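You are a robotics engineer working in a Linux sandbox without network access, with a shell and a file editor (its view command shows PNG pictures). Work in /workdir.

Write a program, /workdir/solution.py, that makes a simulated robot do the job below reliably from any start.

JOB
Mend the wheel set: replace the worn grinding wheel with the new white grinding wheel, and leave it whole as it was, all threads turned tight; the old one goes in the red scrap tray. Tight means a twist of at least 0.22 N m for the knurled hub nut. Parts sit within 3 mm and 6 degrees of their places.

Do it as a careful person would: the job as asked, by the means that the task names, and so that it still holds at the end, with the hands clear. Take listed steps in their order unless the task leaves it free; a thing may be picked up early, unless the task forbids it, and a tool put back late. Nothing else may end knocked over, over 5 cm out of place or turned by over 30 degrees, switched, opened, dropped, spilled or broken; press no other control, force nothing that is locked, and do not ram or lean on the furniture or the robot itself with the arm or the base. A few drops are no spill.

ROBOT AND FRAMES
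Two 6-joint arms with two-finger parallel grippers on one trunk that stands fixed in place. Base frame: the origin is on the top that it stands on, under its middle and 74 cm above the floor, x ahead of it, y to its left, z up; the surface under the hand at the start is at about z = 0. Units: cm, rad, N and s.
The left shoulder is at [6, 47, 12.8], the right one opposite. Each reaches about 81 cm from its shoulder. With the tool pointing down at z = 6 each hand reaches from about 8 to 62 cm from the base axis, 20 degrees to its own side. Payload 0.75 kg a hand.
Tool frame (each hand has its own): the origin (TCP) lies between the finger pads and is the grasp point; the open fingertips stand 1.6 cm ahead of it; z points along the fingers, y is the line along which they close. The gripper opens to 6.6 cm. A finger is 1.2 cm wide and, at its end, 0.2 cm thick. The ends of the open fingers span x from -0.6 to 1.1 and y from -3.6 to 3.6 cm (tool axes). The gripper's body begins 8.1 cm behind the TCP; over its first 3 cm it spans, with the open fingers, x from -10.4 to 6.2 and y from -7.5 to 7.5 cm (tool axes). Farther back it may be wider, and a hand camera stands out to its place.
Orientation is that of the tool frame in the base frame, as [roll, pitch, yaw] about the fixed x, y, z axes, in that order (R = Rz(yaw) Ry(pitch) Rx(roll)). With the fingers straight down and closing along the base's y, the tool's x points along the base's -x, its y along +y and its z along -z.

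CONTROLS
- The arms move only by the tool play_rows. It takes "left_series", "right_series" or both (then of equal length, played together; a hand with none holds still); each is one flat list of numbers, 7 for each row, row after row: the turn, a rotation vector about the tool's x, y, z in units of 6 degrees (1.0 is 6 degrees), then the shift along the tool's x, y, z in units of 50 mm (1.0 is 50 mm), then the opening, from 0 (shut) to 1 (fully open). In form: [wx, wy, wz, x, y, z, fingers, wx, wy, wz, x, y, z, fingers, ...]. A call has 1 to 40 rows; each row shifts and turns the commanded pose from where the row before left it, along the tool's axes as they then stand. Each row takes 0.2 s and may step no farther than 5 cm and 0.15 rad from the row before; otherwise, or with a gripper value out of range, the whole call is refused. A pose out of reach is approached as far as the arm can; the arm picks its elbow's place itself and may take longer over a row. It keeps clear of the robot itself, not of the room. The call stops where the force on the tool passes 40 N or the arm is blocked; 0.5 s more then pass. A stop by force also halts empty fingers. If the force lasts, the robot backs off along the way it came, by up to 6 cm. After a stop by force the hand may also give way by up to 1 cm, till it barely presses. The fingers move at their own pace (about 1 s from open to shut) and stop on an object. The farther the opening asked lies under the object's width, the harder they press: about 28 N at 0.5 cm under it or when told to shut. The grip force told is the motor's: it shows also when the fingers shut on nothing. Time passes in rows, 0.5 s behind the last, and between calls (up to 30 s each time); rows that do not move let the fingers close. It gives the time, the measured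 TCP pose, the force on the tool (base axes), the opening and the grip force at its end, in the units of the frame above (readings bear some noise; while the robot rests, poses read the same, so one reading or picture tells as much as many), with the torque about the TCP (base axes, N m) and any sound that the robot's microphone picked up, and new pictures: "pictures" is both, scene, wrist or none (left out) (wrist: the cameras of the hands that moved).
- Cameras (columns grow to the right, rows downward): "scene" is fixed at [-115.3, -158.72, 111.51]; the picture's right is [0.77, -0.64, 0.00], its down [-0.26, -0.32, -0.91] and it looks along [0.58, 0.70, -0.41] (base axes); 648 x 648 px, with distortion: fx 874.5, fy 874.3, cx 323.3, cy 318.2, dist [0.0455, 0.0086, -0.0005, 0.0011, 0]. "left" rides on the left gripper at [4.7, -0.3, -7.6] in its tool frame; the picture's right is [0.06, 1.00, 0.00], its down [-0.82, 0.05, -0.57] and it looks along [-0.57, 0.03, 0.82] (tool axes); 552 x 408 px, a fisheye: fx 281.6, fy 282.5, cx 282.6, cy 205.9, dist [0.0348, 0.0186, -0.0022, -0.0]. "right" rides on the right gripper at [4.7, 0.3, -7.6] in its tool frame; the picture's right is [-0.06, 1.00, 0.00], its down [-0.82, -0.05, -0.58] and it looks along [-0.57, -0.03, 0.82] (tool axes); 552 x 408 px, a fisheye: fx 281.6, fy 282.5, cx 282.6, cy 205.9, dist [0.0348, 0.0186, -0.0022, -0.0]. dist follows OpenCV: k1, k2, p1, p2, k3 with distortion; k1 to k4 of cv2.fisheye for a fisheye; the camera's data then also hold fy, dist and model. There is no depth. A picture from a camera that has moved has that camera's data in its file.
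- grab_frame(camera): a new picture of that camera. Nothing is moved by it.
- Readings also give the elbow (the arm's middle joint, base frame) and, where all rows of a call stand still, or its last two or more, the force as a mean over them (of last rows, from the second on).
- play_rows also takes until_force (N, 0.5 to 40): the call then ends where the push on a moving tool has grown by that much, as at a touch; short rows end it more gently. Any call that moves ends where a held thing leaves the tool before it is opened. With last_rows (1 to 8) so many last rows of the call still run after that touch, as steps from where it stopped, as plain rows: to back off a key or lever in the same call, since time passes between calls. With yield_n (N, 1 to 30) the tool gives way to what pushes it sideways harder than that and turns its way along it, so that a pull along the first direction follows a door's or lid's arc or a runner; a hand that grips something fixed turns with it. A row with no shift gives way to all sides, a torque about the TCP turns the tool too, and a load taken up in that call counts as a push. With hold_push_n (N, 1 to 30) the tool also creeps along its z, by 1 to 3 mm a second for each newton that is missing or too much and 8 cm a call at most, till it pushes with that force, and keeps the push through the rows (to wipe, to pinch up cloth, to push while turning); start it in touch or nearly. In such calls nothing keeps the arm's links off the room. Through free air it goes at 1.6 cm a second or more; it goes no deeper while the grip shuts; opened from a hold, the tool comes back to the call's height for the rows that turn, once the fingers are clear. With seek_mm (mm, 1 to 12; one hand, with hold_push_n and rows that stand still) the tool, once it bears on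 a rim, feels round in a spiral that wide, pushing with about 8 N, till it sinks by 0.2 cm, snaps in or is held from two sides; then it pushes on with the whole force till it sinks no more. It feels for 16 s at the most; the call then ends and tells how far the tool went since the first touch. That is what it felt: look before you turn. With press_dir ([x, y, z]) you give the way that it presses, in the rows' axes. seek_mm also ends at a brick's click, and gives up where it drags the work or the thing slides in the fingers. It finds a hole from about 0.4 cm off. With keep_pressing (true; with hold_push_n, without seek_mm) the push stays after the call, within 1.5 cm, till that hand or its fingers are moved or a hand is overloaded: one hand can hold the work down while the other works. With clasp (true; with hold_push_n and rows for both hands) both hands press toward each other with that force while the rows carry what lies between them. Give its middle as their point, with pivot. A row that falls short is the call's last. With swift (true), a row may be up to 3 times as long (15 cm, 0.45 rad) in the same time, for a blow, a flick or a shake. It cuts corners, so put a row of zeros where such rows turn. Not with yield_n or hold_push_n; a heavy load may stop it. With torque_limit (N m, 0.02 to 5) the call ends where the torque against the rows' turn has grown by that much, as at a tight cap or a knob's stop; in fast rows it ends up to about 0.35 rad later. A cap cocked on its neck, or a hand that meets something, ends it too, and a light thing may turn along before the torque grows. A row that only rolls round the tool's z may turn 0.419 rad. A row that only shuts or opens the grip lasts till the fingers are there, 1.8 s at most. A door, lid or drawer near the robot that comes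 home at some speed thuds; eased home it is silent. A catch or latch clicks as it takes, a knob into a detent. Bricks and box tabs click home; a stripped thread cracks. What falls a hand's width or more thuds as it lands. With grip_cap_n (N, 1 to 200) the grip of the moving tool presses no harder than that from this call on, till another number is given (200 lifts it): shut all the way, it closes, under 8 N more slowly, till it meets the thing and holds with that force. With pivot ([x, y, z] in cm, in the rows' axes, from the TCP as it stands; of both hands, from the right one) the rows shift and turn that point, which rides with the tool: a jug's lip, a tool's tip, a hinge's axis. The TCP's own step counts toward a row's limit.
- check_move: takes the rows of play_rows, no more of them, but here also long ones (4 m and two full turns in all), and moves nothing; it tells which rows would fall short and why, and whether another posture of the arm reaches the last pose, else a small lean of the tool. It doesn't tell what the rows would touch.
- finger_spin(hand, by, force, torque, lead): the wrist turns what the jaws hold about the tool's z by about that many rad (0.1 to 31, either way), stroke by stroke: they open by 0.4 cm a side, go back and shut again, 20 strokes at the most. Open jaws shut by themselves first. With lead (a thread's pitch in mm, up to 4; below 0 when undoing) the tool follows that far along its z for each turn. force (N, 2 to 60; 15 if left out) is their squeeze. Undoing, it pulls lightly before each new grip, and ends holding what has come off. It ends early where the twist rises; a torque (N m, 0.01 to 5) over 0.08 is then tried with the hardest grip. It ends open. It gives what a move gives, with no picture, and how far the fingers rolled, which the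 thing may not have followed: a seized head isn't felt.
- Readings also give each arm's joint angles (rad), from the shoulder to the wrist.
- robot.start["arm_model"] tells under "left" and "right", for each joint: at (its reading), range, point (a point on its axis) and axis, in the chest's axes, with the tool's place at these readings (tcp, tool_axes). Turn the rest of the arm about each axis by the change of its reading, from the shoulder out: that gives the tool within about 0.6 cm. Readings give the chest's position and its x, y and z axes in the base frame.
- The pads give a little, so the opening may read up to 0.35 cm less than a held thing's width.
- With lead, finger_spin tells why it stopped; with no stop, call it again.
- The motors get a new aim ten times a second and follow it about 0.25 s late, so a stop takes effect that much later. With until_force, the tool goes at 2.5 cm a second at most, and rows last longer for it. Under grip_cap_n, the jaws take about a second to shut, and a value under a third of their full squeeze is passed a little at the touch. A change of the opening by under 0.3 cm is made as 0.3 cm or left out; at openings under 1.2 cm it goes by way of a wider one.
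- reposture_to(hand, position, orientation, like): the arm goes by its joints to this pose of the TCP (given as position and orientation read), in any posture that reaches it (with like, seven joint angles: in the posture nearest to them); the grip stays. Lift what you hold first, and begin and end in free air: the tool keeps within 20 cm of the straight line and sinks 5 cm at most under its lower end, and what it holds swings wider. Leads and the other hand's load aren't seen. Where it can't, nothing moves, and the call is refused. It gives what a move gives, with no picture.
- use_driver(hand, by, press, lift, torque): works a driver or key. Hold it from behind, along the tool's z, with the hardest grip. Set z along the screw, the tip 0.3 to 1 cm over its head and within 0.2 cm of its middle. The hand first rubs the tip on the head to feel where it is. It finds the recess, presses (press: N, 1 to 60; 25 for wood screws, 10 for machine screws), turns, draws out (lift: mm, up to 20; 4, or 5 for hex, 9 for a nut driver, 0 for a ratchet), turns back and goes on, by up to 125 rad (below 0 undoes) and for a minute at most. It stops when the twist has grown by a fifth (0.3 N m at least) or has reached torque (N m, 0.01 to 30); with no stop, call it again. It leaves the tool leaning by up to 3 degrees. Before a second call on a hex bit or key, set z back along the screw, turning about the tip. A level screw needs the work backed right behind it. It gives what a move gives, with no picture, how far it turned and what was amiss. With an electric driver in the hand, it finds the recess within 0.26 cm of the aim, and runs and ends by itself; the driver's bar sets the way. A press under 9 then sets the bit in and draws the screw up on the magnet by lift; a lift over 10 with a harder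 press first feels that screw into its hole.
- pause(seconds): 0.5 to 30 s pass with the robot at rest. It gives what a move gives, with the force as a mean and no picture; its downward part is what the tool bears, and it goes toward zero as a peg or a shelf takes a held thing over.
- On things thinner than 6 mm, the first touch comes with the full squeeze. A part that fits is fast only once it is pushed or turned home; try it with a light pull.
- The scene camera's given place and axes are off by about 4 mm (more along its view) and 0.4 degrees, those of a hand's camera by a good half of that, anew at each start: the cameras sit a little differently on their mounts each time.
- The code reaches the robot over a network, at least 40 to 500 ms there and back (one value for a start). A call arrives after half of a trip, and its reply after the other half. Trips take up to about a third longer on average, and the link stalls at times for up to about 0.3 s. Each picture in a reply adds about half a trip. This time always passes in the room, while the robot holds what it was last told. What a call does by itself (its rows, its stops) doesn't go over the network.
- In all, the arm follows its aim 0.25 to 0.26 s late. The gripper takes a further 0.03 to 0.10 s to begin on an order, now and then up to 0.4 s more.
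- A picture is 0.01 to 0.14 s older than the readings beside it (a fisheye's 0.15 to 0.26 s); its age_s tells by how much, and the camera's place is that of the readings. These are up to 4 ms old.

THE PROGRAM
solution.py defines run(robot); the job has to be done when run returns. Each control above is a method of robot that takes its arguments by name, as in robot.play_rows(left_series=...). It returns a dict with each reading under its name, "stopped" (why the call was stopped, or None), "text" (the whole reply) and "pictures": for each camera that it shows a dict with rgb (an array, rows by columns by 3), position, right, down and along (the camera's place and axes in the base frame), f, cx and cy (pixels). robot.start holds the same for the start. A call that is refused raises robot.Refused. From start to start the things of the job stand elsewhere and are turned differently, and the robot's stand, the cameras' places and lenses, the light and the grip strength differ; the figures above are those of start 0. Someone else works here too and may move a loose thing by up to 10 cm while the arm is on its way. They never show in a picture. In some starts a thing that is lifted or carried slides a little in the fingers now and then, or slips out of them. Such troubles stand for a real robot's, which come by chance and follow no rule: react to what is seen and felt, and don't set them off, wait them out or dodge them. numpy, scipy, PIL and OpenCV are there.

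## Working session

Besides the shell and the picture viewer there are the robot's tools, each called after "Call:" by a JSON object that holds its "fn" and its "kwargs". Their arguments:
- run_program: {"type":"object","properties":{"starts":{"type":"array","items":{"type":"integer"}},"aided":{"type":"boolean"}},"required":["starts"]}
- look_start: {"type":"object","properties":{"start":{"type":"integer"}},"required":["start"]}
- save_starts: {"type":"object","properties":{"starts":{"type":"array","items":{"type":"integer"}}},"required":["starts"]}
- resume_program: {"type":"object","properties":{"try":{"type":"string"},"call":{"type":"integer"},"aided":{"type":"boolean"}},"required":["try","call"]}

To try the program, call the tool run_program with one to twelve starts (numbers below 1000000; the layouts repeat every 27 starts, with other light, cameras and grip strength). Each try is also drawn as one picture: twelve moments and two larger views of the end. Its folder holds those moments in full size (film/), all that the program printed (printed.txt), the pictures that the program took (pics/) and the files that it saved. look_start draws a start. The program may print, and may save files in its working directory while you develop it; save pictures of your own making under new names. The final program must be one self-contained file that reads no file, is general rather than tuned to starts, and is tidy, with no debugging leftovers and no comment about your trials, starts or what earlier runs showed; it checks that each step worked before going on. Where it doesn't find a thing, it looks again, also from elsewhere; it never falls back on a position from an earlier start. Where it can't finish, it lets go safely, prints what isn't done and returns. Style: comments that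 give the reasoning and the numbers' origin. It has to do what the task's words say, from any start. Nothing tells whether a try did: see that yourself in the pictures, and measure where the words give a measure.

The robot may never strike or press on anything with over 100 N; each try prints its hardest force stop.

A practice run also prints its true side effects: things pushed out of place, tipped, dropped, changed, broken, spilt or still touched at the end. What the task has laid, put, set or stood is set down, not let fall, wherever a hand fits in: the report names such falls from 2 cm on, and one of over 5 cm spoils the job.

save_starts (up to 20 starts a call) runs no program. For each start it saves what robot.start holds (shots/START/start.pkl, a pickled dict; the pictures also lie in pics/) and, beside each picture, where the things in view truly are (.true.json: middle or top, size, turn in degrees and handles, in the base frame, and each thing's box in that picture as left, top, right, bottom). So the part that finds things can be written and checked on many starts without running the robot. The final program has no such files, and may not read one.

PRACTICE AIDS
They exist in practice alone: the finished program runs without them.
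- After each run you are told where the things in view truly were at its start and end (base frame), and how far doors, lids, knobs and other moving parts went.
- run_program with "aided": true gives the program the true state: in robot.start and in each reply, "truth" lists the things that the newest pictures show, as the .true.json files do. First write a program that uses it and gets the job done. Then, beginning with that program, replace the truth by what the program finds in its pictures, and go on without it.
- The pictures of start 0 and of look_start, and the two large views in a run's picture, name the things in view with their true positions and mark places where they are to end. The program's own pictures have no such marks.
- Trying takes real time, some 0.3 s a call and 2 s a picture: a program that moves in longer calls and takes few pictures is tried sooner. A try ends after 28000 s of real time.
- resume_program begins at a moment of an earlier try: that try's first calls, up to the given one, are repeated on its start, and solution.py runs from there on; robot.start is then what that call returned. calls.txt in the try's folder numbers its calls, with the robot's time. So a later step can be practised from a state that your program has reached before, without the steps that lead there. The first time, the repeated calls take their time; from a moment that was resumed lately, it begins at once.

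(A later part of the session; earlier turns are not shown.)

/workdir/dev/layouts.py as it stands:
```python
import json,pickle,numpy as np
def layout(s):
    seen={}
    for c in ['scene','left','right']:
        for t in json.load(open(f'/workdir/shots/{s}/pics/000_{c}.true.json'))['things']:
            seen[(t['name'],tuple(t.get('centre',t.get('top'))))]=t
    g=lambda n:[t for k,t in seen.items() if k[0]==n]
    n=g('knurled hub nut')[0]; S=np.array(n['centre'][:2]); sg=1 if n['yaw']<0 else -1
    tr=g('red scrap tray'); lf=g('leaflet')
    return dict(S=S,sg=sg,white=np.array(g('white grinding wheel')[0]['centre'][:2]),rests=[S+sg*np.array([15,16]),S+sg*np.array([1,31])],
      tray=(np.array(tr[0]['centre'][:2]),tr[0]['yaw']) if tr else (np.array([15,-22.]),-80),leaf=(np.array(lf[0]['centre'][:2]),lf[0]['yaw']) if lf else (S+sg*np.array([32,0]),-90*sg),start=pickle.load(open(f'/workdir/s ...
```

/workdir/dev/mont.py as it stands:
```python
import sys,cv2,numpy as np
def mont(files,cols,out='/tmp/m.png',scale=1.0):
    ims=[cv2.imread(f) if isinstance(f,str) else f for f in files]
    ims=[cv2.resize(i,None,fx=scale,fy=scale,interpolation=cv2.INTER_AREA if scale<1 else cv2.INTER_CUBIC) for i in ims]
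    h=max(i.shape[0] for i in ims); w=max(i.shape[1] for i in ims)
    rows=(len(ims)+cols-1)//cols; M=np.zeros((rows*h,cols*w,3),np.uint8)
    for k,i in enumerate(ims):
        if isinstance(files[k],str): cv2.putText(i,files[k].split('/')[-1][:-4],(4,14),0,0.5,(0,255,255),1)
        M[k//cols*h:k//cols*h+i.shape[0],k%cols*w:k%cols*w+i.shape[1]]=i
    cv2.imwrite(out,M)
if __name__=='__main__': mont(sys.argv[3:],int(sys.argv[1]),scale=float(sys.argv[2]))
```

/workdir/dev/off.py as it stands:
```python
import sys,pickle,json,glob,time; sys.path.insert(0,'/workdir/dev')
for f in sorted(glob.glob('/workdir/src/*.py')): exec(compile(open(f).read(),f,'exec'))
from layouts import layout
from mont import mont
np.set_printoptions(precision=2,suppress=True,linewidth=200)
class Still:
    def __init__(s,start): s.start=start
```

```bash
cd /workdir; cat src/30_vision*; cat dev/r_job.py dev/dbg.py
```

```text
# ---------------------------------------------------------------- pictures

# The hull of one finger in the tool frame (x, y beyond its inner tip, z).
FINGER_HULL = np.array([(-0.6, 0, 1.7), (0.7, 0, 1.7), (0.7, 0.3, 1.7), (3.4, 0.4, -4.8), (3.4, 2.9, -4.8),
                        (-3, 0.4, -5.5), (-3, 2.9, -5.5), (-2.4, 0.5, -8), (-2.4, 3, -8), (2, 3, -7)])


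def tint(colour):
    """A colour without its brightness; the offset keeps the grain of dark pixels out of it."""
    return unit(colour + 12.0)


def likeness(colour, expected):
    return np.exp(-np.square(tint(colour) - tint(expected)).sum(-1) / 0.04)


def camera_axes(picture):
    left, _, right = np.linalg.svd(np.column_stack([picture[k] for k in ("right", "down", "along")]))
    return left @ right


class View:
    """A picture from a hand. Its camera stands where the arm's calibrated chain puts it, plus a
    `slack` (shift and turn) of its own."""

    def __init__(self, picture, arm):
        self.picture, self.arm, self.q = picture, arm, arm.q.copy()
        self.rgb = picture["rgb"].astype(np.float32)
        self.slack = np.zeros(6)
        self.place()
        self.mask_fingers(arm.gap)
        self.balance()

    def mounted(self):
        p, R = self.arm.chain.pose(self.q)
        error = self.arm.chain.error
        return p + R @ (self.arm.camera_p + error[11:14]), R @ from_rotvec(error[14:]) @ self.arm.camera_R

    def place(self):
        p, R = self.mounted()
        self.p, self.R = p + self.slack[:3], from_rotvec(self.slack[3:]) @ R

    def error_jacobian(self):
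        """How the camera shifts and turns with each of the arm's error figures."""
        error, columns = self.arm.chain.error, []
        p, R = self.mounted()
        for i in range(len(error)):
            error[i] += 1e-4
            p1, R1 = self.mounted()
            error[i] -= 1e-4
            columns.append(np.r_[p1 - p, to_rotvec(R1 @ R.T)] / 1e-4)
        return np.array(columns).T

    def mask_fingers(self, gap):
        p, R = self.arm.chain.pose(self.q)
        mask = np.zeros(self.rgb.shape[:2], np.uint8)
        for side in (-1, 1):
            hull = (FINGER_HULL + [0, gap / 2, 0]) * [1, side, 1]
            points = np.array([a + t * (b - a) for a in hull for b in hull for t in (0, 0.25, 0.5)])
            cv2.fillConvexPoly(mask, cv2.convexHull(self.project(points @ R.T + p).astype(np.int32)), 1)
        self.clear = cv2.dilate(mask, np.ones((17, 17), np.uint8)) == 0

    def balance(self):
        """Take out exposure and colour cast by the bench, the commonest bluish colour between the arms."""
        uv = self.project(np.mgrid[-6:36:1.5, -40:40:1.5, 0:1].reshape(3, -1).T)
        seen = self.sample(uv[None])[0][self.shows(uv)] + 1
        seen = seen[(seen[:, 2] > 1.08 * seen[:, 0]) & (seen[:, 2] < 1.9 * seen[:, 0]) & (seen[:, 1] > 45)]
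        if len(seen) > 40:
            self.arm.gain = COLOURS["bench"] / np.median(seen, 0)
        self.rgb *= self.arm.gain

    def off_centre(self, angle):
        """The fisheye's distance from the picture's centre, in focal lengths, for an angle off its axis."""
        return angle * np.polyval(np.r_[self.picture["dist"][::-1], 1], angle * angle)

    def project(self, P):
        X, picture = (P - self.p) @ self.R, self.picture
        r = np.hypot(X[..., :1], X[..., 1:2]) + 1e-9
        scale = self.off_centre(np.minimum(np.arctan2(r, X[..., 2:]), 1.6)) / r
        return X[..., :2] * scale * [picture["f"], picture["fy"]] + [picture["cx"], picture["cy"]]

    def depths(self, things):
        """How far each pixel's ray goes till it meets one of the things, for every fourth pixel."""
        picture, angles = self.picture, np.linspace(0, 1.6, 80)
        v, u = np.mgrid[2:self.rgb.shape[0] + 2:4, 2:self.rgb.shape[1] + 2:4]
        x, y = (u - picture["cx"]) / picture["f"], (v - picture["cy"]) / picture["fy"]
        r = np.hypot(x, y) + 1e-9
        angle = np.interp(r, self.off_centre(angles), angles)
        rays = np.stack([x / r * np.sin(angle), y / r * np.sin(angle), np.cos(angle)], -1) @ self.R.T
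        return cast_rays(things, self.p, rays.reshape(-1, 3))[0].reshape(u.shape)

    def coloured(self, name):
        """How much each pixel has a named colour, from 0 to 1; shade and shine are allowed for."""
        seen, expected = cv2.GaussianBlur(self.rgb, (0, 0), 0.8), np.array(COLOURS[name], np.float32)
        spread = 0.065 + 0.33 * np.linalg.norm(tint(expected) - tint(0 * expected))  # strong colours vary more
        brighter = np.log((seen.mean(2) + 20) / (expected.mean() + 20))
        off = (np.square((tint(seen) - tint(expected)) / spread).sum(2)
               + np.square(brighter / (1.0 if name in ("steel", "brass", "red") else 0.65)))
        return 1 / (1 + off ** 2)

    def shows(self, uv, border=4):
        """Which pixel places lie in the picture and not behind the hand's own fingers."""
        limit = np.array(self.clear.shape[::-1]) - 1
        inside = ((uv > border) & (uv < limit - border)).all(-1)
        at = np.clip(uv, 0, limit).round().astype(int)
        return inside & self.clear[at[..., 1], at[..., 0]]

    def sample(self, uv):
        uv = uv.astype(np.float32)
        return cv2.remap(self.rgb, uv[..., 0], uv[..., 1], cv2.INTER_LINEAR, borderMode=cv2.BORDER_REPLICATE)


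class Search:
    """Looks for a thing in some views by its marks; marks that the `others` hide don't count."""

    def __init__(self, views, thing, others):
        self.views, self.thing, self.marks = views, thing, MARKS[thing.name]
        self.depths = [view.depths([t for t in others if t is not thing]) for view in views]
        self.colours = [{colour: view.coloured(colour) for _, colour, _ in self.marks} for view in views]

    def scores(self, trials):
        """From 0 to 1 for each trial (x, y, z, further turn about the vertical)."""
        trials = np.atleast_2d(trials)
        turns, total = about(2, trials[:, 3]) @ self.thing.R, 1.0
        for points, colour, wanted in self.marks:
            P = trials[:, None, :3] + points @ np.swapaxes(turns, 1, 2)
            good = seen = 0
            for view, depths, colours in zip(self.views, self.depths, self.colours):
                uv = view.project(P)
                shown = view.shows(uv)
                u, v = np.moveaxis((uv * shown[..., None]).round().astype(int), -1, 0)
                shown &= np.linalg.norm(P - view.p, axis=-1) < depths[v // 4, u // 4] + 1.5
                like = colours[colour][v, u]
                good, seen = good + (shown * (like if wanted else 1 - like)).sum(1), seen + shown.sum(1)
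            total = total * good / np.maximum(seen, 0.5 * len(points))  # half of a group has to be in view
        return total ** (1 / len(self.marks))

    def best(self, trials, step, turn=0.0):
        """The best of trials that lie `step` and `turn` apart, refined between them, and its score."""
        for _ in range(4):
            scores = self.scores(trials)
            # The score has a flat top, so take the middle of that.
            found = trials[scores.argmax()]
            near = (np.abs(trials - found) <= [1.01 * step, 1.01 * step, 0.01, 1.01 * turn]).all(1)
            found = trials[near & (scores >= scores.max() - 0.01)].mean(0)
            step, turn = step / 2, turn / 2
            trials = found + np.mgrid[-2:3, -2:3, 0:1, -2:3].reshape(4, -1).T * [step, step, 0, turn]
            trials = np.unique(trials, axis=0)
        return found, scores.max()


class Edges:
    """The edges of the things that a view should show, with the colours on their two sides."""

    def __init__(self, view, things, spacing=4.0):
        self.view = view
        pixel, rows = 1 / view.picture["f"], []
        for i, thing in enumerate(things):
            if thing.outlined:
                own, along = thing.outline(view.p, spacing * pixel * np.linalg.norm(thing.p - view.p))
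                rows.append(np.column_stack([own, own @ thing.R.T + thing.p, along @ thing.R.T,
                                             np.full(len(own), i)]))
        rows = np.vstack(rows)
        rows = rows[view.shows(view.project(rows[:, 3:6]))]
        rays = unit(rows[:, 3:6] - view.p)
        across = unit(np.cross(rays, rows[:, 6:9]))
        depth = cast_rays(things, view.p, rays)[0]
        (_, a, face_a), (_, b, face_b), (_, _, wide_a), (_, _, wide_b) = (
            cast_rays(things, view.p, rays + across * pixel * k) for k in (0.7, -0.7, 2.5, -2.5))
        # Keep edges that nothing hides and that have 2.5 pixels of one face on either side.
        keep = ((depth > np.linalg.norm(rows[:, 3:6] - view.p, axis=1) - 0.15) & (face_a != face_b)
                & (face_a == wide_a) & (face_b == wide_b))
        rows, self.a, self.b = rows[keep], a[keep], b[keep]
        self.own, self.P, self.thing = rows[:, :3], rows[:, 3:6], rows[:, 9].astype(int)
        self.uv = view.project(self.P)
        along = unit(view.project(self.P + 0.01 * rows[:, 6:9]) - self.uv)
        self.normal = along[:, ::-1] * [1, -1]
        outward = view.project(self.P + 0.01 * across[keep]) - self.uv
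        self.normal *= np.sign((outward * self.normal).sum(1))[:, None]
        self.target, self.score = self.uv, np.zeros(len(rows))
        self.miss = self.weight = self.score

    def match(self, reach):
        """Find each edge in the picture within `reach` pixels along its normal."""
        if not len(self.uv):
            return
        s = np.arange(-reach - 3, reach + 3.01, 0.5)
        line = self.uv[:, None] + s[:, None] * self.normal[:, None]
        sideways = self.normal[:, None, ::-1] * [1, -1]
        colours = np.mean([self.view.sample(line + k * sideways) for k in (-1.2, 0, 1.2)], 0)
        a = (colours[:, 9:-3] + colours[:, 8:-4] + colours[:, 7:-5]) / 3
        b = (colours[:, 3:-9] + colours[:, 4:-8] + colours[:, 5:-7]) / 3
        step, s = np.linalg.norm(a - b, axis=2), s[6:-6]
        like_a = likeness(colours[:, 11:-1], self.a[:, None])
        like_b = likeness(colours[:, 1:-11], self.b[:, None])
        sense = np.maximum((unit(a - b) * unit(self.a - self.b)[:, None]).sum(2), 0)
        contrast = np.tanh(step / (0.06 * np.linalg.norm(a + b, axis=2) + 5))
        score = contrast * (0.25 + 0.75 * sense) * (0.3 * (like_a + like_b) + 0.4 * like_a * like_b)
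        peak = np.pad((step[:, 1:-1] >= step[:, :-2]) & (step[:, 1:-1] > step[:, 2:]), ((0, 0), (1, 1)))
        j = np.clip((score * peak * np.exp(-0.5 * (s / reach) ** 2)).argmax(1), 1, len(s) - 2)
        i = np.arange(len(j))
        before, at, after = step[i, j - 1], step[i, j], step[i, j + 1]
        offset = s[j] + 0.25 * np.clip((before - after) / np.minimum(before - 2 * at + after, -1e-6), -1, 1)
        self.target = self.uv + offset[:, None] * self.normal
        self.score = (score * peak)[i, j]


def adjust(views, things, loose=(), slack=(0.03, 0.001), arms=(), reaches=(6, 4, 3, 2), edges=None):
    """Fit poses so that the things' edges fall on those in the pictures (robust Gauss-Newton).

    loose: (things that move as one, spreads of their shift and turn), one entry for each group.
    slack: spreads (cm, rad) of each hand camera's own shift and turn.
    arms: the arms whose error figures are fitted too.
    edges: matches to begin with. Returns the matches of each view."""
    first_view, first_arm = 6 * len(loose), 6 * (len(loose) + len(views))
    count = len(ERROR_SPREAD)
    spreads = np.concatenate([spread for _, spread in loose] + [np.repeat(slack, 3)] * len(views)
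                             + [ERROR_SPREAD] * len(arms))
    stiffness = 1 / np.maximum(spreads, 1e-6) ** 2
    moved = np.zeros(first_view)
    for reach in reaches:
        if edges is None or reach is not reaches[0]:
            edges = [Edges(view, things) for view in views]
            for found in edges:
                found.match(reach)
        by_error = [view.error_jacobian() if view.arm in arms else None for view in views]
        for _ in range(4):
            H = np.diag(stiffness)
            g = -stiffness * np.concatenate([moved] + [view.slack for view in views]
                                            + [arm.chain.error for arm in arms])
            places, turns = np.array([t.p for t in things]), np.array([t.R for t in things])
            for k, (view, found) in enumerate(zip(views, edges)):
                P = places[found.thing] + np.einsum("nij,nj->ni", turns[found.thing], found.own)
                uv = view.project(P)
                G = np.stack([((view.project(P + 0.01 * e) - uv) * found.normal).sum(1) / 0.01
                              for e in np.eye(3)], 1)
                found.miss = ((found.target - uv) * found.normal).sum(1)
                found.weight = found.score * (found.score > 0.12) / (1 + (found.miss / (0.3 * reach)) ** 2) ** 2
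                J = np.zeros((len(P), len(g)))
                for i, (group, _) in enumerate(loose):
                    of = np.isin(found.thing, [things.index(t) for t in group])
                    J[of, 6 * i:6 * i + 6] = np.hstack([G, np.cross(P - group[0].p, G)])[of]
                camera = -np.hstack([G, np.cross(P - view.p, G)])
                J[:, first_view + 6 * k:first_view + 6 * k + 6] = camera
                if by_error[k] is not None:
                    at = first_arm + count * arms.index(view.arm)
                    J[:, at:at + count] = camera @ by_error[k]
                # Neighbouring edge points share their errors, so each counts as good to a pixel only.
                H += J.T @ (J * found.weight[:, None])
                g += J.T @ (found.miss * found.weight)
            step = np.linalg.solve(H, g)
            moved += step[:first_view]
            for i, (group, _) in enumerate(loose):
                pivot, turn = group[0].p, from_rotvec(step[6 * i + 3:6 * i + 6])
                for thing in group:
                    thing.p, thing.R = pivot + turn @ (thing.p - pivot) + step[6 * i:6 * i + 3], turn @ thing.R
            for i, arm in enumerate(arms):
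                arm.chain.error += step[first_arm + count * i:first_arm + count * (i + 1)]
            for k, view in enumerate(views):
                view.slack += step[first_view + 6 * k:first_view + 6 * k + 6]
                view.place()
    return edges

def wrapm(cls,name,before=None,after=None):
    f=getattr(cls,name)
    def g(s,*a,**k):
        if before: before(s,*a,**k)
        r=f(s,*a,**k)
        if after: after(s,r,*a,**k)
        return r
    setattr(cls,name,g)
SHIFT=[np.zeros(3)]; LAST={}; NP=[0]
def fresh():
    if SPY[0].aided: SPY[0].grab_frame(camera='scene')
def vs(thing):
    ts=true_of(SPY[0],thing.name)
    if not ts: return '%s %s (no truth)'%(thing.name,thing.p)
    c=thing.p+thing.R[:,2]*(thing.height/2 if thing.name!='rest' else 2.3)-SHIFT[0]; t=min(ts,key=lambda t:np.linalg.norm(np.array(t['centre'])[:2]-c[:2]))
    return '%s %s err %s tilt %.1f/%s true %s'%(thing.name,thing.p,c-t['centre'],np.degrees(np.arccos(min(1,thing.R[2,2]))),t.get('tilt'),t['centre'])
def shot(tag,views,things):
    for v in views:
        e=Edges(v,things); e.match(2); e.miss=((e.target-e.uv)*e.normal).sum(1); e.weight=e.score*(np.abs(e.miss)<1.2)
        NP[0]+=1; cv2.imwrite('v%02d_%s.jpg'%(NP[0],tag.replace(' ','')),draw(v,e))
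        pickle.dump((v.picture,v.q,v.arm.side,v.arm.gap,[(t.name,t.p,t.R) for t in things],SPY[0].truth),open('v%02d.pkl'%NP[0],'wb'))
REC=[]
def held(arm):
    ts=true_of(SPY[0],arm.held.name) if arm.held else []
    return 'true %s tilt %s'%(ts[0]['centre']-(JOB[0].hub.p-SHIFT[0]),ts[0]['tilt']) if ts else ''
JOB=[None]
def hooks():
    wrapm(Bench,'search',after=lambda s,r,views,thing,*a:log('  search',thing.name,len(views),r[0],round(r[1],2)))
    wrapm(Arm,'ease',after=lambda s,r,*a,**k:log('  ease',s.side,r,'z %.2f'%s.pose[0][2],'lag',s.lag,'gap',s.gap,held(s)))
    wrapm(Arm,'read',after=lambda s,r,reply:REC.append(dict(side=s.side,n=SPY[0].n,t=SPY[0].t,q=s.q.copy(),goal=getattr(s,'goal',s.q).copy(),rub=getattr(s,'rubbing',np.zeros(6)).copy(),weight=getattr(s,'weight',0),aim=getattr(s,'aim',None),call=SPY[0].call,stopped=reply.get('stopped'),held=getattr(getattr(s,'held',None),'name',None),F=reply[s.side+'_wrist_force'],M=reply[s.side+'_moment'],stack=[f.name for f in traceback.extract_stack()[-9:-2] if f.name!='g'])))
    wrapm(Arm,'roll',after=lambda s,r,to,**k:log('  roll %.2f -> %.2f'%(to,s.chain.sign*s.q[5]),'twist',s.twist,'lag',s.lag,'gap',s.gap))
    wrapm(Handler,'refind',after=lambda s,r,t,views,**k:(log('  refind',r,vs(t)),shot('refind '+t.name,views,s.room.things)))
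    wrapm(Handler,'measure_grip',after=lambda s,r,w,views:(log('  grip',w.arm.in_hand[0],np.degrees(w.arm.in_hand[1][:,2]),vs(w.part),'slack',views[0].slack[:3]),shot('grip '+w.part.name,views,s.room.things)))
    wrapm(Handler,'pick_up',before=lambda s,w:log('PICK',w.part.name,w.arm.side,'bearing %.0f roll %.0f clear %.1f'%(np.degrees(w.bearing),np.degrees(w.roll),w.clearance),w.q[-1]))
    wrapm(Handler,'lower',before=lambda s,w,v:log('LOWER',w.part.name,w.place,'bearing %.0f clear %.1f'%(np.degrees(w.bearing),w.clearance),w.q[-1]))
    wrapm(Arm,'gets_there',before=lambda s,b,g:s.lag@b>g and log('  nudge',s.lag))
    wrapm(Handler,'screw_on',after=lambda s,r,w:log('SCREWED',r))
    wrapm(Arm,'wriggle',after=lambda s,r,h,l,R,w:log('  wriggle',w,r,'z %.2f'%s.pose[0][2],'lag',s.lag,'gap',s.gap,held(s)))
    wrapm(Job,'locate',before=lambda s,p:(fresh(),log('LOCATE',vs(p))),after=lambda s,r,p:log('LOCATED',vs(p),p.on and p.on.name))
    wrapm(Job,'bring',before=lambda s,p,w:save((s,SHIFT[0]),'s%02d'%(12-len(s.to_do))+'r'*(w=='apart')))
    def prepared(job,r):
        t=true_of(SPY[0],'nut')
        if t: SHIFT[0]=(job.hub.p-t[0]['centre'])*[1,1,0]
        log('SHIFT',SHIFT[0],'cpu',time.process_time())
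    wrapm(Job,'prepare',after=prepared)
    wrapm(Job,'withdraw',before=lambda s:log('WITHDRAW',s.to_do))
_run=run; _print=print
def print(*a,**k):
    if 'file' in k: return _print(*a,**k)
    log('PRINT',*a); _print(*a)
def run(robot):
    global Job
    boot(); ALARM[0]=2600; hooks(); _J=Job
    spy=Spy(robot)
    if RESUME:
        (job,SHIFT[0]),spy.n=load(RESUME,spy); _J.prepare=lambda s:None
    else: job=Job(spy)
    JOB[0]=job
    try:
        for stage in (job.work, job.withdraw):
            try: stage()
            except (Trouble, robot.Refused) as trouble: log('STOPPED',trouble,traceback.format_exc())
    except Exception: log('CRASH',traceback.format_exc())
    pickle.dump(REC,open('rec.pkl','wb'))
    log('END',job.to_do,'cpu',time.process_time(),'wall',time.time()-T0)
RESUME=None


import pickle, os, time, threading, sys, types, traceback
T0=time.time(); ALARM=[600]
def _watch():
    while time.time()-T0<ALARM[0]: threading.Event().wait(2)
    log('WATCHDOG'); os._exit(3)
threading.Thread(target=_watch,daemon=True).start()
np.set_printoptions(precision=2, suppress=True, linewidth=190)
NAMES={'pink grinding wheel':'pink wheel','white grinding wheel':'white wheel','worn grinding wheel':'worn wheel','steel flange':'flange','brass thrust collar':'collar','knurled hub nut':'nut','green wheel spacer':'spacer','wheel rest':'rest','red scrap tray':'tray','leaflet':'leaflet'}
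SPY=[None]
def log(*a):
    with open('log.txt','a') as f: print(*(['#%d %.0fs'%(SPY[0].n,SPY[0].t)] if SPY[0] else []),*a,file=f)
class Spy:
    """counts calls, keeps the newest truth"""
    def __init__(s,robot,n=0): s.r=robot; s.start=robot.start; s.Refused=robot.Refused; s.n=n; s.truth=robot.start.get('truth',[]); s.t=0; SPY[0]=s; s.aided='truth' in robot.start; s.last={}; s.call=None
    def __getattr__(s,name):
        def f(**kw):
            try: d=getattr(s.r,name)(**kw)
            except s.Refused as e: log('REFUSED',name,str(e)[:300]); raise
            s.n+=1; s.call=(name,kw)
            if d.get('truth'):
                s.truth=d['truth']
                for t in s.truth:
                    if 'centre' not in t: continue
                    old=s.last.setdefault(t['name'],[]); c=np.array(t['centre'])
                    if t['name']!='wheel rest': del old[:-1]
                    if not old or min(np.linalg.norm(c-o) for o in old)>0.25:
                        if old and (t['name'] not in NAMES or NAMES[t['name']] in('rest','tray','leaflet') or c[2]<5): log('      TRUTH',t['name'],old[-1],'->',c,t.get('tilt'))
                        old.append(c)
            s.t=d.get('time_s',s.t)
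            extra=[l for l in d['text'].split('\n') if not l.startswith(('left_','right_','chest','time_s','taken','left joints','right joints','truth'))]
            if extra or d['stopped']: log('   %s'%(name),d['stopped'] or '',[e[:400] for e in extra if e not in str(d['stopped'])])
            return d
        return f
def true_of(spy,name):
    return [t for t in spy.truth if NAMES.get(t['name'])==name]
def versus(thing):
    """estimate minus truth"""
    ts=true_of(SPY[0],thing.name)
    if not ts: return '%s %s (no truth)'%(thing.name,thing.p)
    c=thing.p+thing.R[:,2]*(thing.height/2); t=min(ts,key=lambda t:np.linalg.norm(np.array(t['centre'])[:2]-c[:2]))
    return '%s %s err %s tilt %.1f/%s'%(thing.name,thing.p,c-t['centre'],np.degrees(np.arccos(min(1,thing.R[2,2]))),t.get('tilt'))
def draw(view,edges=None,k=1):
    im=cv2.resize(view.picture['rgb'][:,:,::-1],None,fx=k,fy=k,interpolation=cv2.INTER_CUBIC)
    if edges is not None:
        for (u,v),w in zip(edges.target-edges.miss[:,None]*edges.normal,edges.weight): cv2.circle(im,(int((u+.5)*k),int((v+.5)*k)),int(k>1),(0,255,0) if w>0.08 else (0,0,255),-1)
    return im
def boot():
    m=types.ModuleType(__name__); m.__dict__.update(globals()); sys.modules[__name__]=m
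class P(pickle.Pickler):
    def persistent_id(s,o): return 'robot' if isinstance(o,Spy) else None
def save(o,tag):
    f=open(tag+'.pkl','wb'); P(f).dump((o,SPY[0].n)); f.close(); log('saved',tag)
def load(path,robot=None):
    class U(pickle.Unpickler):
        def find_class(s,m,n): return globals()[n] if n in globals() and isinstance(globals()[n],type) and not m.startswith(('numpy','scipy')) else super().find_class(m,n)
        def persistent_load(s,i): return robot
    return U(open(path,'rb')).load()
```

```bash
cd /workdir; ls runs | tail -20; cat dev/t_plan.py; cat dev/mock.py; cat dev/t_elbow.py; cat dev/ld.py dev/sub.py
```

```text
024_start3
025_start1
025_start4
025_start6
025_start7
026_start9
027_start1
027_start19
027_start6
027_start9
028_start1
028_start19
028_start6
028_start9
029_start1
029_start15
029_start19
029_start26
029_start6
029_start9
exec(open('/workdir/dev/off.py').read()); exec(open('/workdir/dev/mock.py').read())
for s in map(int,sys.argv[1:]):
    t=time.time(); r=Mock(s); b=Bench(r); b.room.things+=r.things; pl=Planner(b.room); room=b.room; hub=room.named('hub')[0]
    for a in b.arms: a.q=a.goal=a.home.copy()
    for x in room.named('rest')[1:]:
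        p=pl.elbow_room(x)
        if p is None or np.linalg.norm(p-x.p)>0.01: print('   shift',x.p,p)
        if p is not None: x.p=p
    res=[(pl.rehearse(x),x) for x in room.named('rest')[1:]]
    (least,swept),rest=max(res,key=lambda e:e[0][0]); out='%2d rests %s'%(s,np.array([e[0][0] for e in res]))
    if least>0:
        keep=np.vstack([swept,np.r_[rest.p+2*UP,7.8]]); out+=' |'
        g=lambda n:room.named(n)[0]
        for n,on in [('nut',None),('collar',None),('flange',None),('pink wheel',rest),('spacer',None),('worn wheel',g('tray'))]+[(n,hub) for n in('white wheel','spacer','pink wheel','flange','collar','nut')]:
            part=g(n); w=None
            k=0 if on else len(pl.spots(part,keep)); park=on is None
            if n=='pink wheel' and on is rest: keep=swept
            try: on,place=(on,place_on(part,on)) if on else pl.parking(part,keep)
            except Mishap: place=None
            if place is not None: w=pl.plan(part,on,place)
            if not w: out+=' FAIL '+n; break
            out+=' %s:%s%.1f/%.1f'%(n[:2],w[0].arm.side[0],w[0].clearance,w[1].clearance)+('(%d,%d)'%(np.degrees(w[0].bearing),np.degrees(w[1].bearing)) if part.is_wheel else '' if not park else '[%d:%d,%d%s]'%(k,*place[:2],' ON '+on.name if on else ''))
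            part.p,part.on=place,on
    print(out,'%.0fs'%(time.time()-t),flush=True)
class Mock:
    """kinematics only; pictures are ray-cast from true things"""
    class Refused(Exception): pass
    def __init__(s,n):
        s.L=layout(n); s.start=s.L['start']; s.ch={k:Chain(k,s.start) for k in('left','right')}
        s.q={k:np.delete(s.start[k+'_joint angles'],2) for k in s.ch}; s.gap={k:6.6 for k in s.ch}; s.n=0; s.t=0
        s.cam={}
        for k in s.ch:
            p,R=s.ch[k].pose(s.q[k]); pic=s.start['pictures'][k]; s.cam[k]=(R.T@(pic['position']-p),R.T@camera_axes(pic))
        s.things=true_things(s.L)
    def reply(s):
        d=dict(stopped=None,text='',time_s=s.t); s.n+=1
        for k in s.ch:
            p,R=s.ch[k].pose(s.q[k]); d.update({k+'_joint angles':np.insert(s.q[k],2,0),k+'_position':p,k+'_orientation':Rotation.from_matrix(R).as_euler('xyz'),k+'_grip_width':s.gap[k],k+'_moment':[0,0,0]})
        return d
    def reposture_to(s,hand,position,orientation,like):
        q=np.delete(like,2); s.t+=1.3+np.abs(q-s.q[hand]).max()*.7; s.q[hand]=q; return s.reply()
    def play_rows(s,**kw): s.t+=1.3; return s.reply()
    def grab_frame(s,camera):
        d=s.reply(); pic=dict(s.start['pictures'][camera]); p,R=s.ch[camera].pose(s.q[camera]); eye=p+R@s.cam[camera][0]; C=R@s.cam[camera][1]
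        v,u=np.mgrid[0:408:2,0:552:2]+.5; x,y=(u-pic['cx'])/pic['f'],(v-pic['cy'])/pic['fy']; r=np.hypot(x,y); A=np.linspace(0,1.6,80); a=np.interp(r,A*np.polyval(np.r_[pic['dist'][::-1],1],A*A),A)
        rays=np.stack([x/r*np.sin(a),y/r*np.sin(a),np.cos(a)],-1)@C.T
        im=cast_rays(s.things,eye,rays.reshape(-1,3))[1].reshape(204,276,3)
        pic['rgb']=cv2.resize(im.astype(np.uint8),(552,408)); d['pictures']={camera:pic}; return d
def true_things(L):
    T=wheel_set(np.r_[L['S'],0]); r=Thing('rest',np.r_[L['white'],0]); T+=[r,Thing('white wheel',np.r_[L['white'],3.4],on=r)]+[Thing('rest',np.r_[c,0]) for c in L['rests']]
    y=np.radians(L['leaf'][1]+90); lf=Thing('leaflet',np.r_[L['leaf'][0],0]-9.65*heading(y),about(2,y)@about(1,.54))
    return T+[Thing('tray',np.r_[L['tray'][0],0],about(2,np.radians(L['tray'][1]))),lf]
exec(open('/workdir/dev/off.py').read()); exec(open('/workdir/dev/mock.py').read())
for s in range(27):
    r=Mock(s); b=Bench(r); b.room.things+=r.things; pl=Planner(b.room); room=b.room
    print(s,[(x.p[:2],None if pl.elbow_room(x) is None else (pl.elbow_room(x)-x.p)[:2]) for x in room.named('rest')[1:]])
import sys,glob,pickle
src=''.join(open(f).read() for f in sorted(glob.glob('/workdir/src/*.py')))
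exec(compile(src,'src','exec'))
_d=open('/workdir/dev/dbg.py').read().replace("threading.Thread(target=_watch,daemon=True).start()","")
exec(_d)
def log(*a): print(*a)
def recs(run):
    return pickle.load(open(f'/workdir/runs/{run}/rec.pkl','rb'))
def sub(f,a,b,n=1):
    f='/workdir/'+f; s=open(f).read(); assert s.count(a)>=1,(f,a); open(f,'w').write(s.replace(a,b) if n==0 else s.replace(a,b,n))
```

```bash
cd /workdir; cut -c1-230 runs/029_start26/log.txt | grep -v search | sed -n '60,130p'
```

```text
#153 270s   ease right True z 1.81 lag [ 0.09 -0.09 -0.08] gap 5.76 true [-11.8 -16.1   0.8] tilt 0
#157 274s   refind True flange [  1.57 -13.68  -0.  ] err [-0.16 -0.01 -0.  ] tilt 0.0/0 true [1.2, -13.6, 0.8]
#157 274s saved s03
#157 274s PICK pink wheel left bearing 68 roll 0 clear 2.5 [ 0.72 -0.09  2.42  1.62  1.23 -0.7 ]
#161 281s    check_move  ['every row is in reach']
#164 286s   ease left True z 11.38 lag [ 0.02  0.05 -0.06] gap 2.78 
#165 288s   ease left True z 11.38 lag [ 0.06  0.03 -0.02] gap 2.78 
#167 290s   ease left True z 12.46 lag [ 0.08 -0.09  0.16] gap 1.28 true [ 0.   0.  12.6] tilt 1
#168 292s   ease left True z 14.68 lag [ 0.02 -0.03  0.03] gap 1.28 true [ 0.   0.  14.8] tilt 2
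#169 295s   ease left True z 19.12 lag [ 0.06 -0.07  0.17] gap 1.28 true [ 0.   0.  19.2] tilt 2
#170 295s    check_move  ['every row is in reach']
#175 304s   grip [-0.    0.61  5.68] [ -0.21 -57.3    0.  ] pink wheel [15.02 33.71 14.47] err [ 0.18 -0.03 -0.  ] tilt 13.7/14 true [14.2, 33.7, 15.1] slack [ 0.05 -0.03  0.02]
#175 304s   refind True rest [14.69 33.22 -0.  ] err [ 0.16 -0.22 -0.  ] tilt 0.0/0 true [14.0, 33.5, 2.3]
#175 304s LOWER pink wheel [14.69 33.22  3.4 ] bearing 45 clear 1.6 [-0.23  0.01  2.21  0.53  2.03 -1.06]
#179 311s   nudge [ 0.05 -0.23  0.57]
#180 312s    play_rows stopped in row 2 (left hand): the force on the tool passed its limit at 40 N (the readings are from after the stop); the commanded pose is now the measured one ['stops so far: 1, the hardest at 40 N']
#180 312s   ease left False z 6.74 lag [0. 0. 0.] gap 2.14 true [ 0.5 31.1  6. ] tilt 31
#181 312s       TRUTH pink grinding wheel [13.6 33.7  5.9] -> [14.5 31.5  4.3] 30
#181 313s    play_rows  ['stops so far: 1, the hardest at 40 N']
#182 313s       TRUTH pink grinding wheel [14.5 31.5  4.3] -> [13.8 29.   3.5] 24
#182 316s    play_rows  ['stops so far: 1, the hardest at 40 N']
#182 316s PRINT Trying again, since the pink wheel is not in the fingers.
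#183 316s LOCATE pink wheel [15.01 32.88  5.  ] err [0.6  3.83 2.13] tilt 11.8/24 true [13.8, 29.0, 3.5]
#184 319s    reposture_to  ['stops so far: 1, the hardest at 40 N']
#185 320s    reposture_to  ['stops so far: 1, the hardest at 40 N']
#186 321s    play_rows  ['stops so far: 1, the hardest at 40 N']
#188 323s    reposture_to  ['stops so far: 1, the hardest at 40 N']
#189 325s    reposture_to  ['stops so far: 1, the hardest at 40 N']
#190 326s    play_rows  ['stops so far: 1, the hardest at 40 N']
#192 329s    reposture_to  ['stops so far: 1, the hardest at 40 N']
#193 333s    reposture_to  ['stops so far: 1, the hardest at 40 N']
#194 334s    reposture_to  ['stops so far: 1, the hardest at 40 N']
#195 335s    play_rows  ['stops so far: 1, the hardest at 40 N']
#197 339s    reposture_to  ['stops so far: 1, the hardest at 40 N']
#198 342s    reposture_to  ['stops so far: 1, the hardest at 40 N']
#199 344s    reposture_to  ['stops so far: 1, the hardest at 40 N']
#200 346s    reposture_to  ['stops so far: 1, the hardest at 40 N']
#201 348s    reposture_to  ['stops so far: 1, the hardest at 40 N']
#202 349s    play_rows  ['stops so far: 1, the hardest at 40 N']
#204 353s    reposture_to  ['stops so far: 1, the hardest at 40 N']
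#205 355s    reposture_to  ['stops so far: 1, the hardest at 40 N']
#206 357s    reposture_to  ['stops so far: 1, the hardest at 40 N']
#207 360s    reposture_to  ['stops so far: 1, the hardest at 40 N']
#208 363s    reposture_to  ['stops so far: 1, the hardest at 40 N']
#209 364s    play_rows  ['stops so far: 1, the hardest at 40 N']
#211 374s    reposture_to  ['stops so far: 1, the hardest at 40 N']
#212 376s    reposture_to  ['stops so far: 1, the hardest at 40 N']
#213 379s    reposture_to  ['stops so far: 1, the hardest at 40 N']
#214 382s    reposture_to  ['stops so far: 1, the hardest at 40 N']
#215 384s    reposture_to  ['stops so far: 1, the hardest at 40 N']
#216 385s    play_rows  ['stops so far: 1, the hardest at 40 N']
#218 396s    reposture_to  ['stops so far: 1, the hardest at 40 N']
#219 398s    reposture_to  ['stops so far: 1, the hardest at 40 N']
#220 400s    reposture_to  ['stops so far: 1, the hardest at 40 N']
#221 403s    reposture_to  ['stops so far: 1, the hardest at 40 N']
#222 406s    reposture_to  ['stops so far: 1, the hardest at 40 N']
#223 406s    play_rows  ['stops so far: 1, the hardest at 40 N']
#225 418s    reposture_to  ['stops so far: 1, the hardest at 40 N']
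#226 421s    reposture_to  ['stops so far: 1, the hardest at 40 N']
#226 421s REFUSED reposture_to it found no way there; nothing moved
#226 421s REFUSED reposture_to it found no way there; nothing moved
#227 433s    reposture_to  ['stops so far: 1, the hardest at 40 N']
#228 436s    reposture_to  ['stops so far: 1, the hardest at 40 N']
#229 437s    reposture_to  ['stops so far: 1, the hardest at 40 N']
#230 438s    play_rows  ['stops so far: 1, the hardest at 40 N']
#232 459s    reposture_to  ['stops so far: 1, the hardest at 40 N']
#233 461s    reposture_to  ['stops so far: 1, the hardest at 40 N']
#234 463s    reposture_to  ['stops so far: 1, the hardest at 40 N']
#235 465s    reposture_to  ['stops so far: 1, the hardest at 40 N']
#236 468s    reposture_to  ['stops so far: 1, the hardest at 40 N']
#237 469s    play_rows  ['stops so far: 1, the hardest at 40 N']
```

```bash
cd /workdir; ls runs/029_start26 runs/029_start26/film | head -80; cat dev/off.py; export OMP_NUM_THREADS=1 OPENBLAS_NUM_THREADS=1; python3 dev/t_elbow.py
```

```text
runs/029_start26:
calls.txt
film
film.png
log.txt
pics
printed.txt
rec.pkl
s00.pkl
s01.pkl
s02.pkl
s03.pkl
solution.py
v01.pkl
v01_gripnut.jpg
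v02.pkl
v02_refindnut.jpg
v03.pkl
v03_gripcollar.jpg
v04.pkl
v04_refindcollar.jpg
v05.pkl
v05_gripflange.jpg
v06.pkl
v06_refindflange.jpg
v07.pkl
v07_grippinkwheel.jpg
v08.pkl
v08_refindrest.jpg

runs/029_start26/film:
00_0s.png
01_25s.png
02_44s.png
03_68s.png
04_95s.png
05_149s.png
06_194s.png
07_227s.png
08_284s.png
09_334s.png
10_396s.png
11_508s.png
import sys,pickle,json,glob,time; sys.path.insert(0,'/workdir/dev')
for f in sorted(glob.glob('/workdir/src/*.py')): exec(compile(open(f).read(),f,'exec'))
from layouts import layout
from mont import mont
np.set_printoptions(precision=2,suppress=True,linewidth=200)
class Still:
    def __init__(s,start): s.start=start
0 [(array([33. , 13.5]), array([0., 0.])), (array([19. , 28.5]), array([0., 0.]))]
1 [(array([ -3. , -13.5]), array([0., 0.])), (array([ 11. , -28.5]), array([0., 0.]))]
2 [(array([33. , 23.5]), array([0., 0.])), (array([19. , 38.5]), array([0., 0.]))]
3 [(array([ -3. , -13.5]), array([0., 0.])), (array([ 11. , -28.5]), array([0., 0.]))]
4 [(array([28. , 18.5]), array([0., 0.])), (array([14. , 33.5]), array([0.5, 1. ]))]
5 [(array([33. , 23.5]), array([0., 0.])), (array([19. , 38.5]), array([0., 0.]))]
6 [(array([33. , 23.5]), array([0., 0.])), (array([19. , 38.5]), array([0., 0.]))]
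7 [(array([33. , 23.5]), array([0., 0.])), (array([19. , 38.5]), array([0., 0.]))]
8 [(array([33. , 23.5]), array([0., 0.])), (array([19. , 38.5]), array([0., 0.]))]
9 [(array([33. , 18.5]), array([0., 0.])), (array([19. , 33.5]), array([0., 0.]))]
10 [(array([28. , 18.5]), array([0., 0.])), (array([14. , 33.5]), array([0., 0.]))]
11 [(array([33. , 23.5]), array([0., 0.])), (array([19. , 38.5]), array([0., 3.]))]
12 [(array([33. , 23.5]), array([0., 0.])), (array([19. , 38.5]), array([0., 0.]))]
13 [(array([28. , 18.5]), array([0., 0.])), (array([14. , 33.5]), array([0., 0.]))]
14 [(array([33. , 23.5]), array([0., 0.])), (array([19. , 38.5]), array([0., 0.]))]
15 [(array([28. , 18.5]), array([0., 0.])), (array([14. , 33.5]), array([0., 0.]))]
16 [(array([33. , 23.5]), array([0., 0.])), (array([19. , 38.5]), array([0. , 0.5]))]
17 [(array([ -3. , -13.5]), array([0., 0.])), (array([ 11. , -28.5]), array([0., 0.]))]
18 [(array([28. , 18.5]), array([0., 0.])), (array([14. , 33.5]), array([0., 0.]))]
19 [(array([ -3. , -13.5]), array([0., 0.])), (array([ 11. , -28.5]), array([ 0. , -2.5]))]
20 [(array([33. , 23.5]), array([0., 0.])), (array([19. , 38.5]), array([0., 0.]))]
21 [(array([ -3. , -13.5]), array([0., 0.])), (array([ 11. , -28.5]), array([0., 0.]))]
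22 [(array([ -3. , -13.5]), array([0., 0.])), (array([ 11. , -28.5]), array([0., 0.]))]
23 [(array([28. , 18.5]), array([0., 0.])), (array([14. , 33.5]), array([0. , 0.5]))]
24 [(array([ -3. , -13.5]), array([0., 0.])), (array([ 11. , -28.5]), array([0., 0.]))]
25 [(array([ -3. , -13.5]), array([0., 0.])), (array([ 11. , -28.5]), array([0., 0.]))]
26 [(array([28. , 18.5]), array([0., 0.])), (array([14. , 33.5]), array([0., 0.]))]
```

```bash
cd /workdir; grep -n "refind.*rest\|PRINT" runs/029_start*/log.txt | cut -c1-200; ls runs/029_start19/*rest*; python3 dev/mont.py 3 1 runs/029_start19/*refindrest.jpg runs/029_start6/*refindrest.jpg runs/029_start9/*refindrest.jpg runs/029_start1/*refindrest.jpg  runs/029_start26/*refindrest.jpg
```

```text
runs/029_start1/log.txt:81:#163 345s   refind True rest [ 11.06 -28.35  -0.  ] err [ 0.03 -0.05 -0.  ] tilt 0.0/0 true [11.0, -28.5, 2.3]
runs/029_start1/log.txt:149:#256 539s PRINT Trying again, since no way was found to move the spacer.
runs/029_start1/log.txt:166:#265 554s PRINT Trying again, since no way was found to move the spacer.
runs/029_start1/log.txt:183:#273 565s PRINT Trying again, since no way was found to move the spacer.
runs/029_start1/log.txt:200:#281 577s PRINT Trying again, since no way was found to move the spacer.
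runs/029_start1/log.txt:217:#289 588s PRINT Trying again, since no way was found to move the spacer.
runs/029_start1/log.txt:234:#297 600s PRINT Trying again, since no way was found to move the spacer.
runs/029_start1/log.txt:251:#305 612s PRINT Trying again, since no way was found to move the spacer.
runs/029_start1/log.txt:268:#313 623s PRINT Trying again, since no way was found to move the spacer.
runs/029_start1/log.txt:285:#321 635s PRINT Trying again, since no way was found to move the spacer.
runs/029_start1/log.txt:302:#329 646s PRINT Trying again, since no way was found to move the spacer.
runs/029_start1/log.txt:319:#337 658s PRINT Trying again, since no way was found to move the spacer.
runs/029_start15/log.txt:82:#175 288s   refind True rest [14.42 33.33 -0.  ] err [-0.08 -0.12 -0.  ] tilt 0.0/0 true [14.0, 33.5, 2.3]
runs/029_start15/log.txt:85:#182 299s PRINT Trying again, since the pink wheel is not in the fingers.
runs/029_start15/log.txt:123:#218 351s   refind True rest [14.35 33.53 -0.  ] err [-0.05 -0.02 -0.  ] tilt 0.0/0 true [13.9, 33.6, 2.3]
runs/029_start15/log.txt:128:#224 362s PRINT Trying again, since the pink wheel is not in the fingers.
runs/029_start19/log.txt:82:#170 362s   refind True rest [ -3.5  -15.04  -0.  ] err [-0.82 -1.59 -0.  ] tilt 0.0/0 true [-3.0, -13.5, 2.3]
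runs/029_start19/log.txt:86:#179 381s   refind False rest [ -3.5  -15.04  -0.  ] err [-0.82 -1.59 -0.  ] tilt 0.0/0 true [-3.0, -13.5, 2.3]
runs/029_start19/log.txt:87:#179 381s PRINT Trying again, since the rest is not where it was.
runs/029_start19/log.txt:91:#189 402s   refind True rest [ -2.76 -13.51  -0.  ] err [-0.08 -0.07 -0.  ] tilt 0.0/0 true [-3.0, -13.5, 2.3]
runs/029_start19/log.txt:99:#196 417s PRINT Trying again, since no way was found to move the spacer.
runs/029_start26/log.txt:83:#175 304s   refind True rest [14.69 33.22 -0.  ] err [ 0.16 -0.22 -0.  ] tilt 0.0/0 true [14.0, 33.5, 2.3]
runs/029_start26/log.txt:92:#182 316s PRINT Trying again, since the pink wheel is not in the fingers.
runs/029_start6/log.txt:81:#162 288s   refind True rest [32.8  23.29 -0.  ] err [ 0.06 -0.01 -0.  ] tilt 0.0/0 true [33.0, 23.5, 2.3]
runs/029_start6/log.txt:130:#224 399s PRINT Trying again, since the robot will not let its hand go to the white wheel that way.
runs/029_start9/log.txt:81:#168 314s   refind True rest [19.76 33.41 -0.  ] err [ 0.09 -0.04 -0.  ] tilt 0.0/0 true [19.0, 33.5, 2.3]
runs/029_start19/v08_refindrest.jpg
runs/029_start19/v10_refindrest.jpg
runs/029_start19/v12_refindrest.jpg
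```

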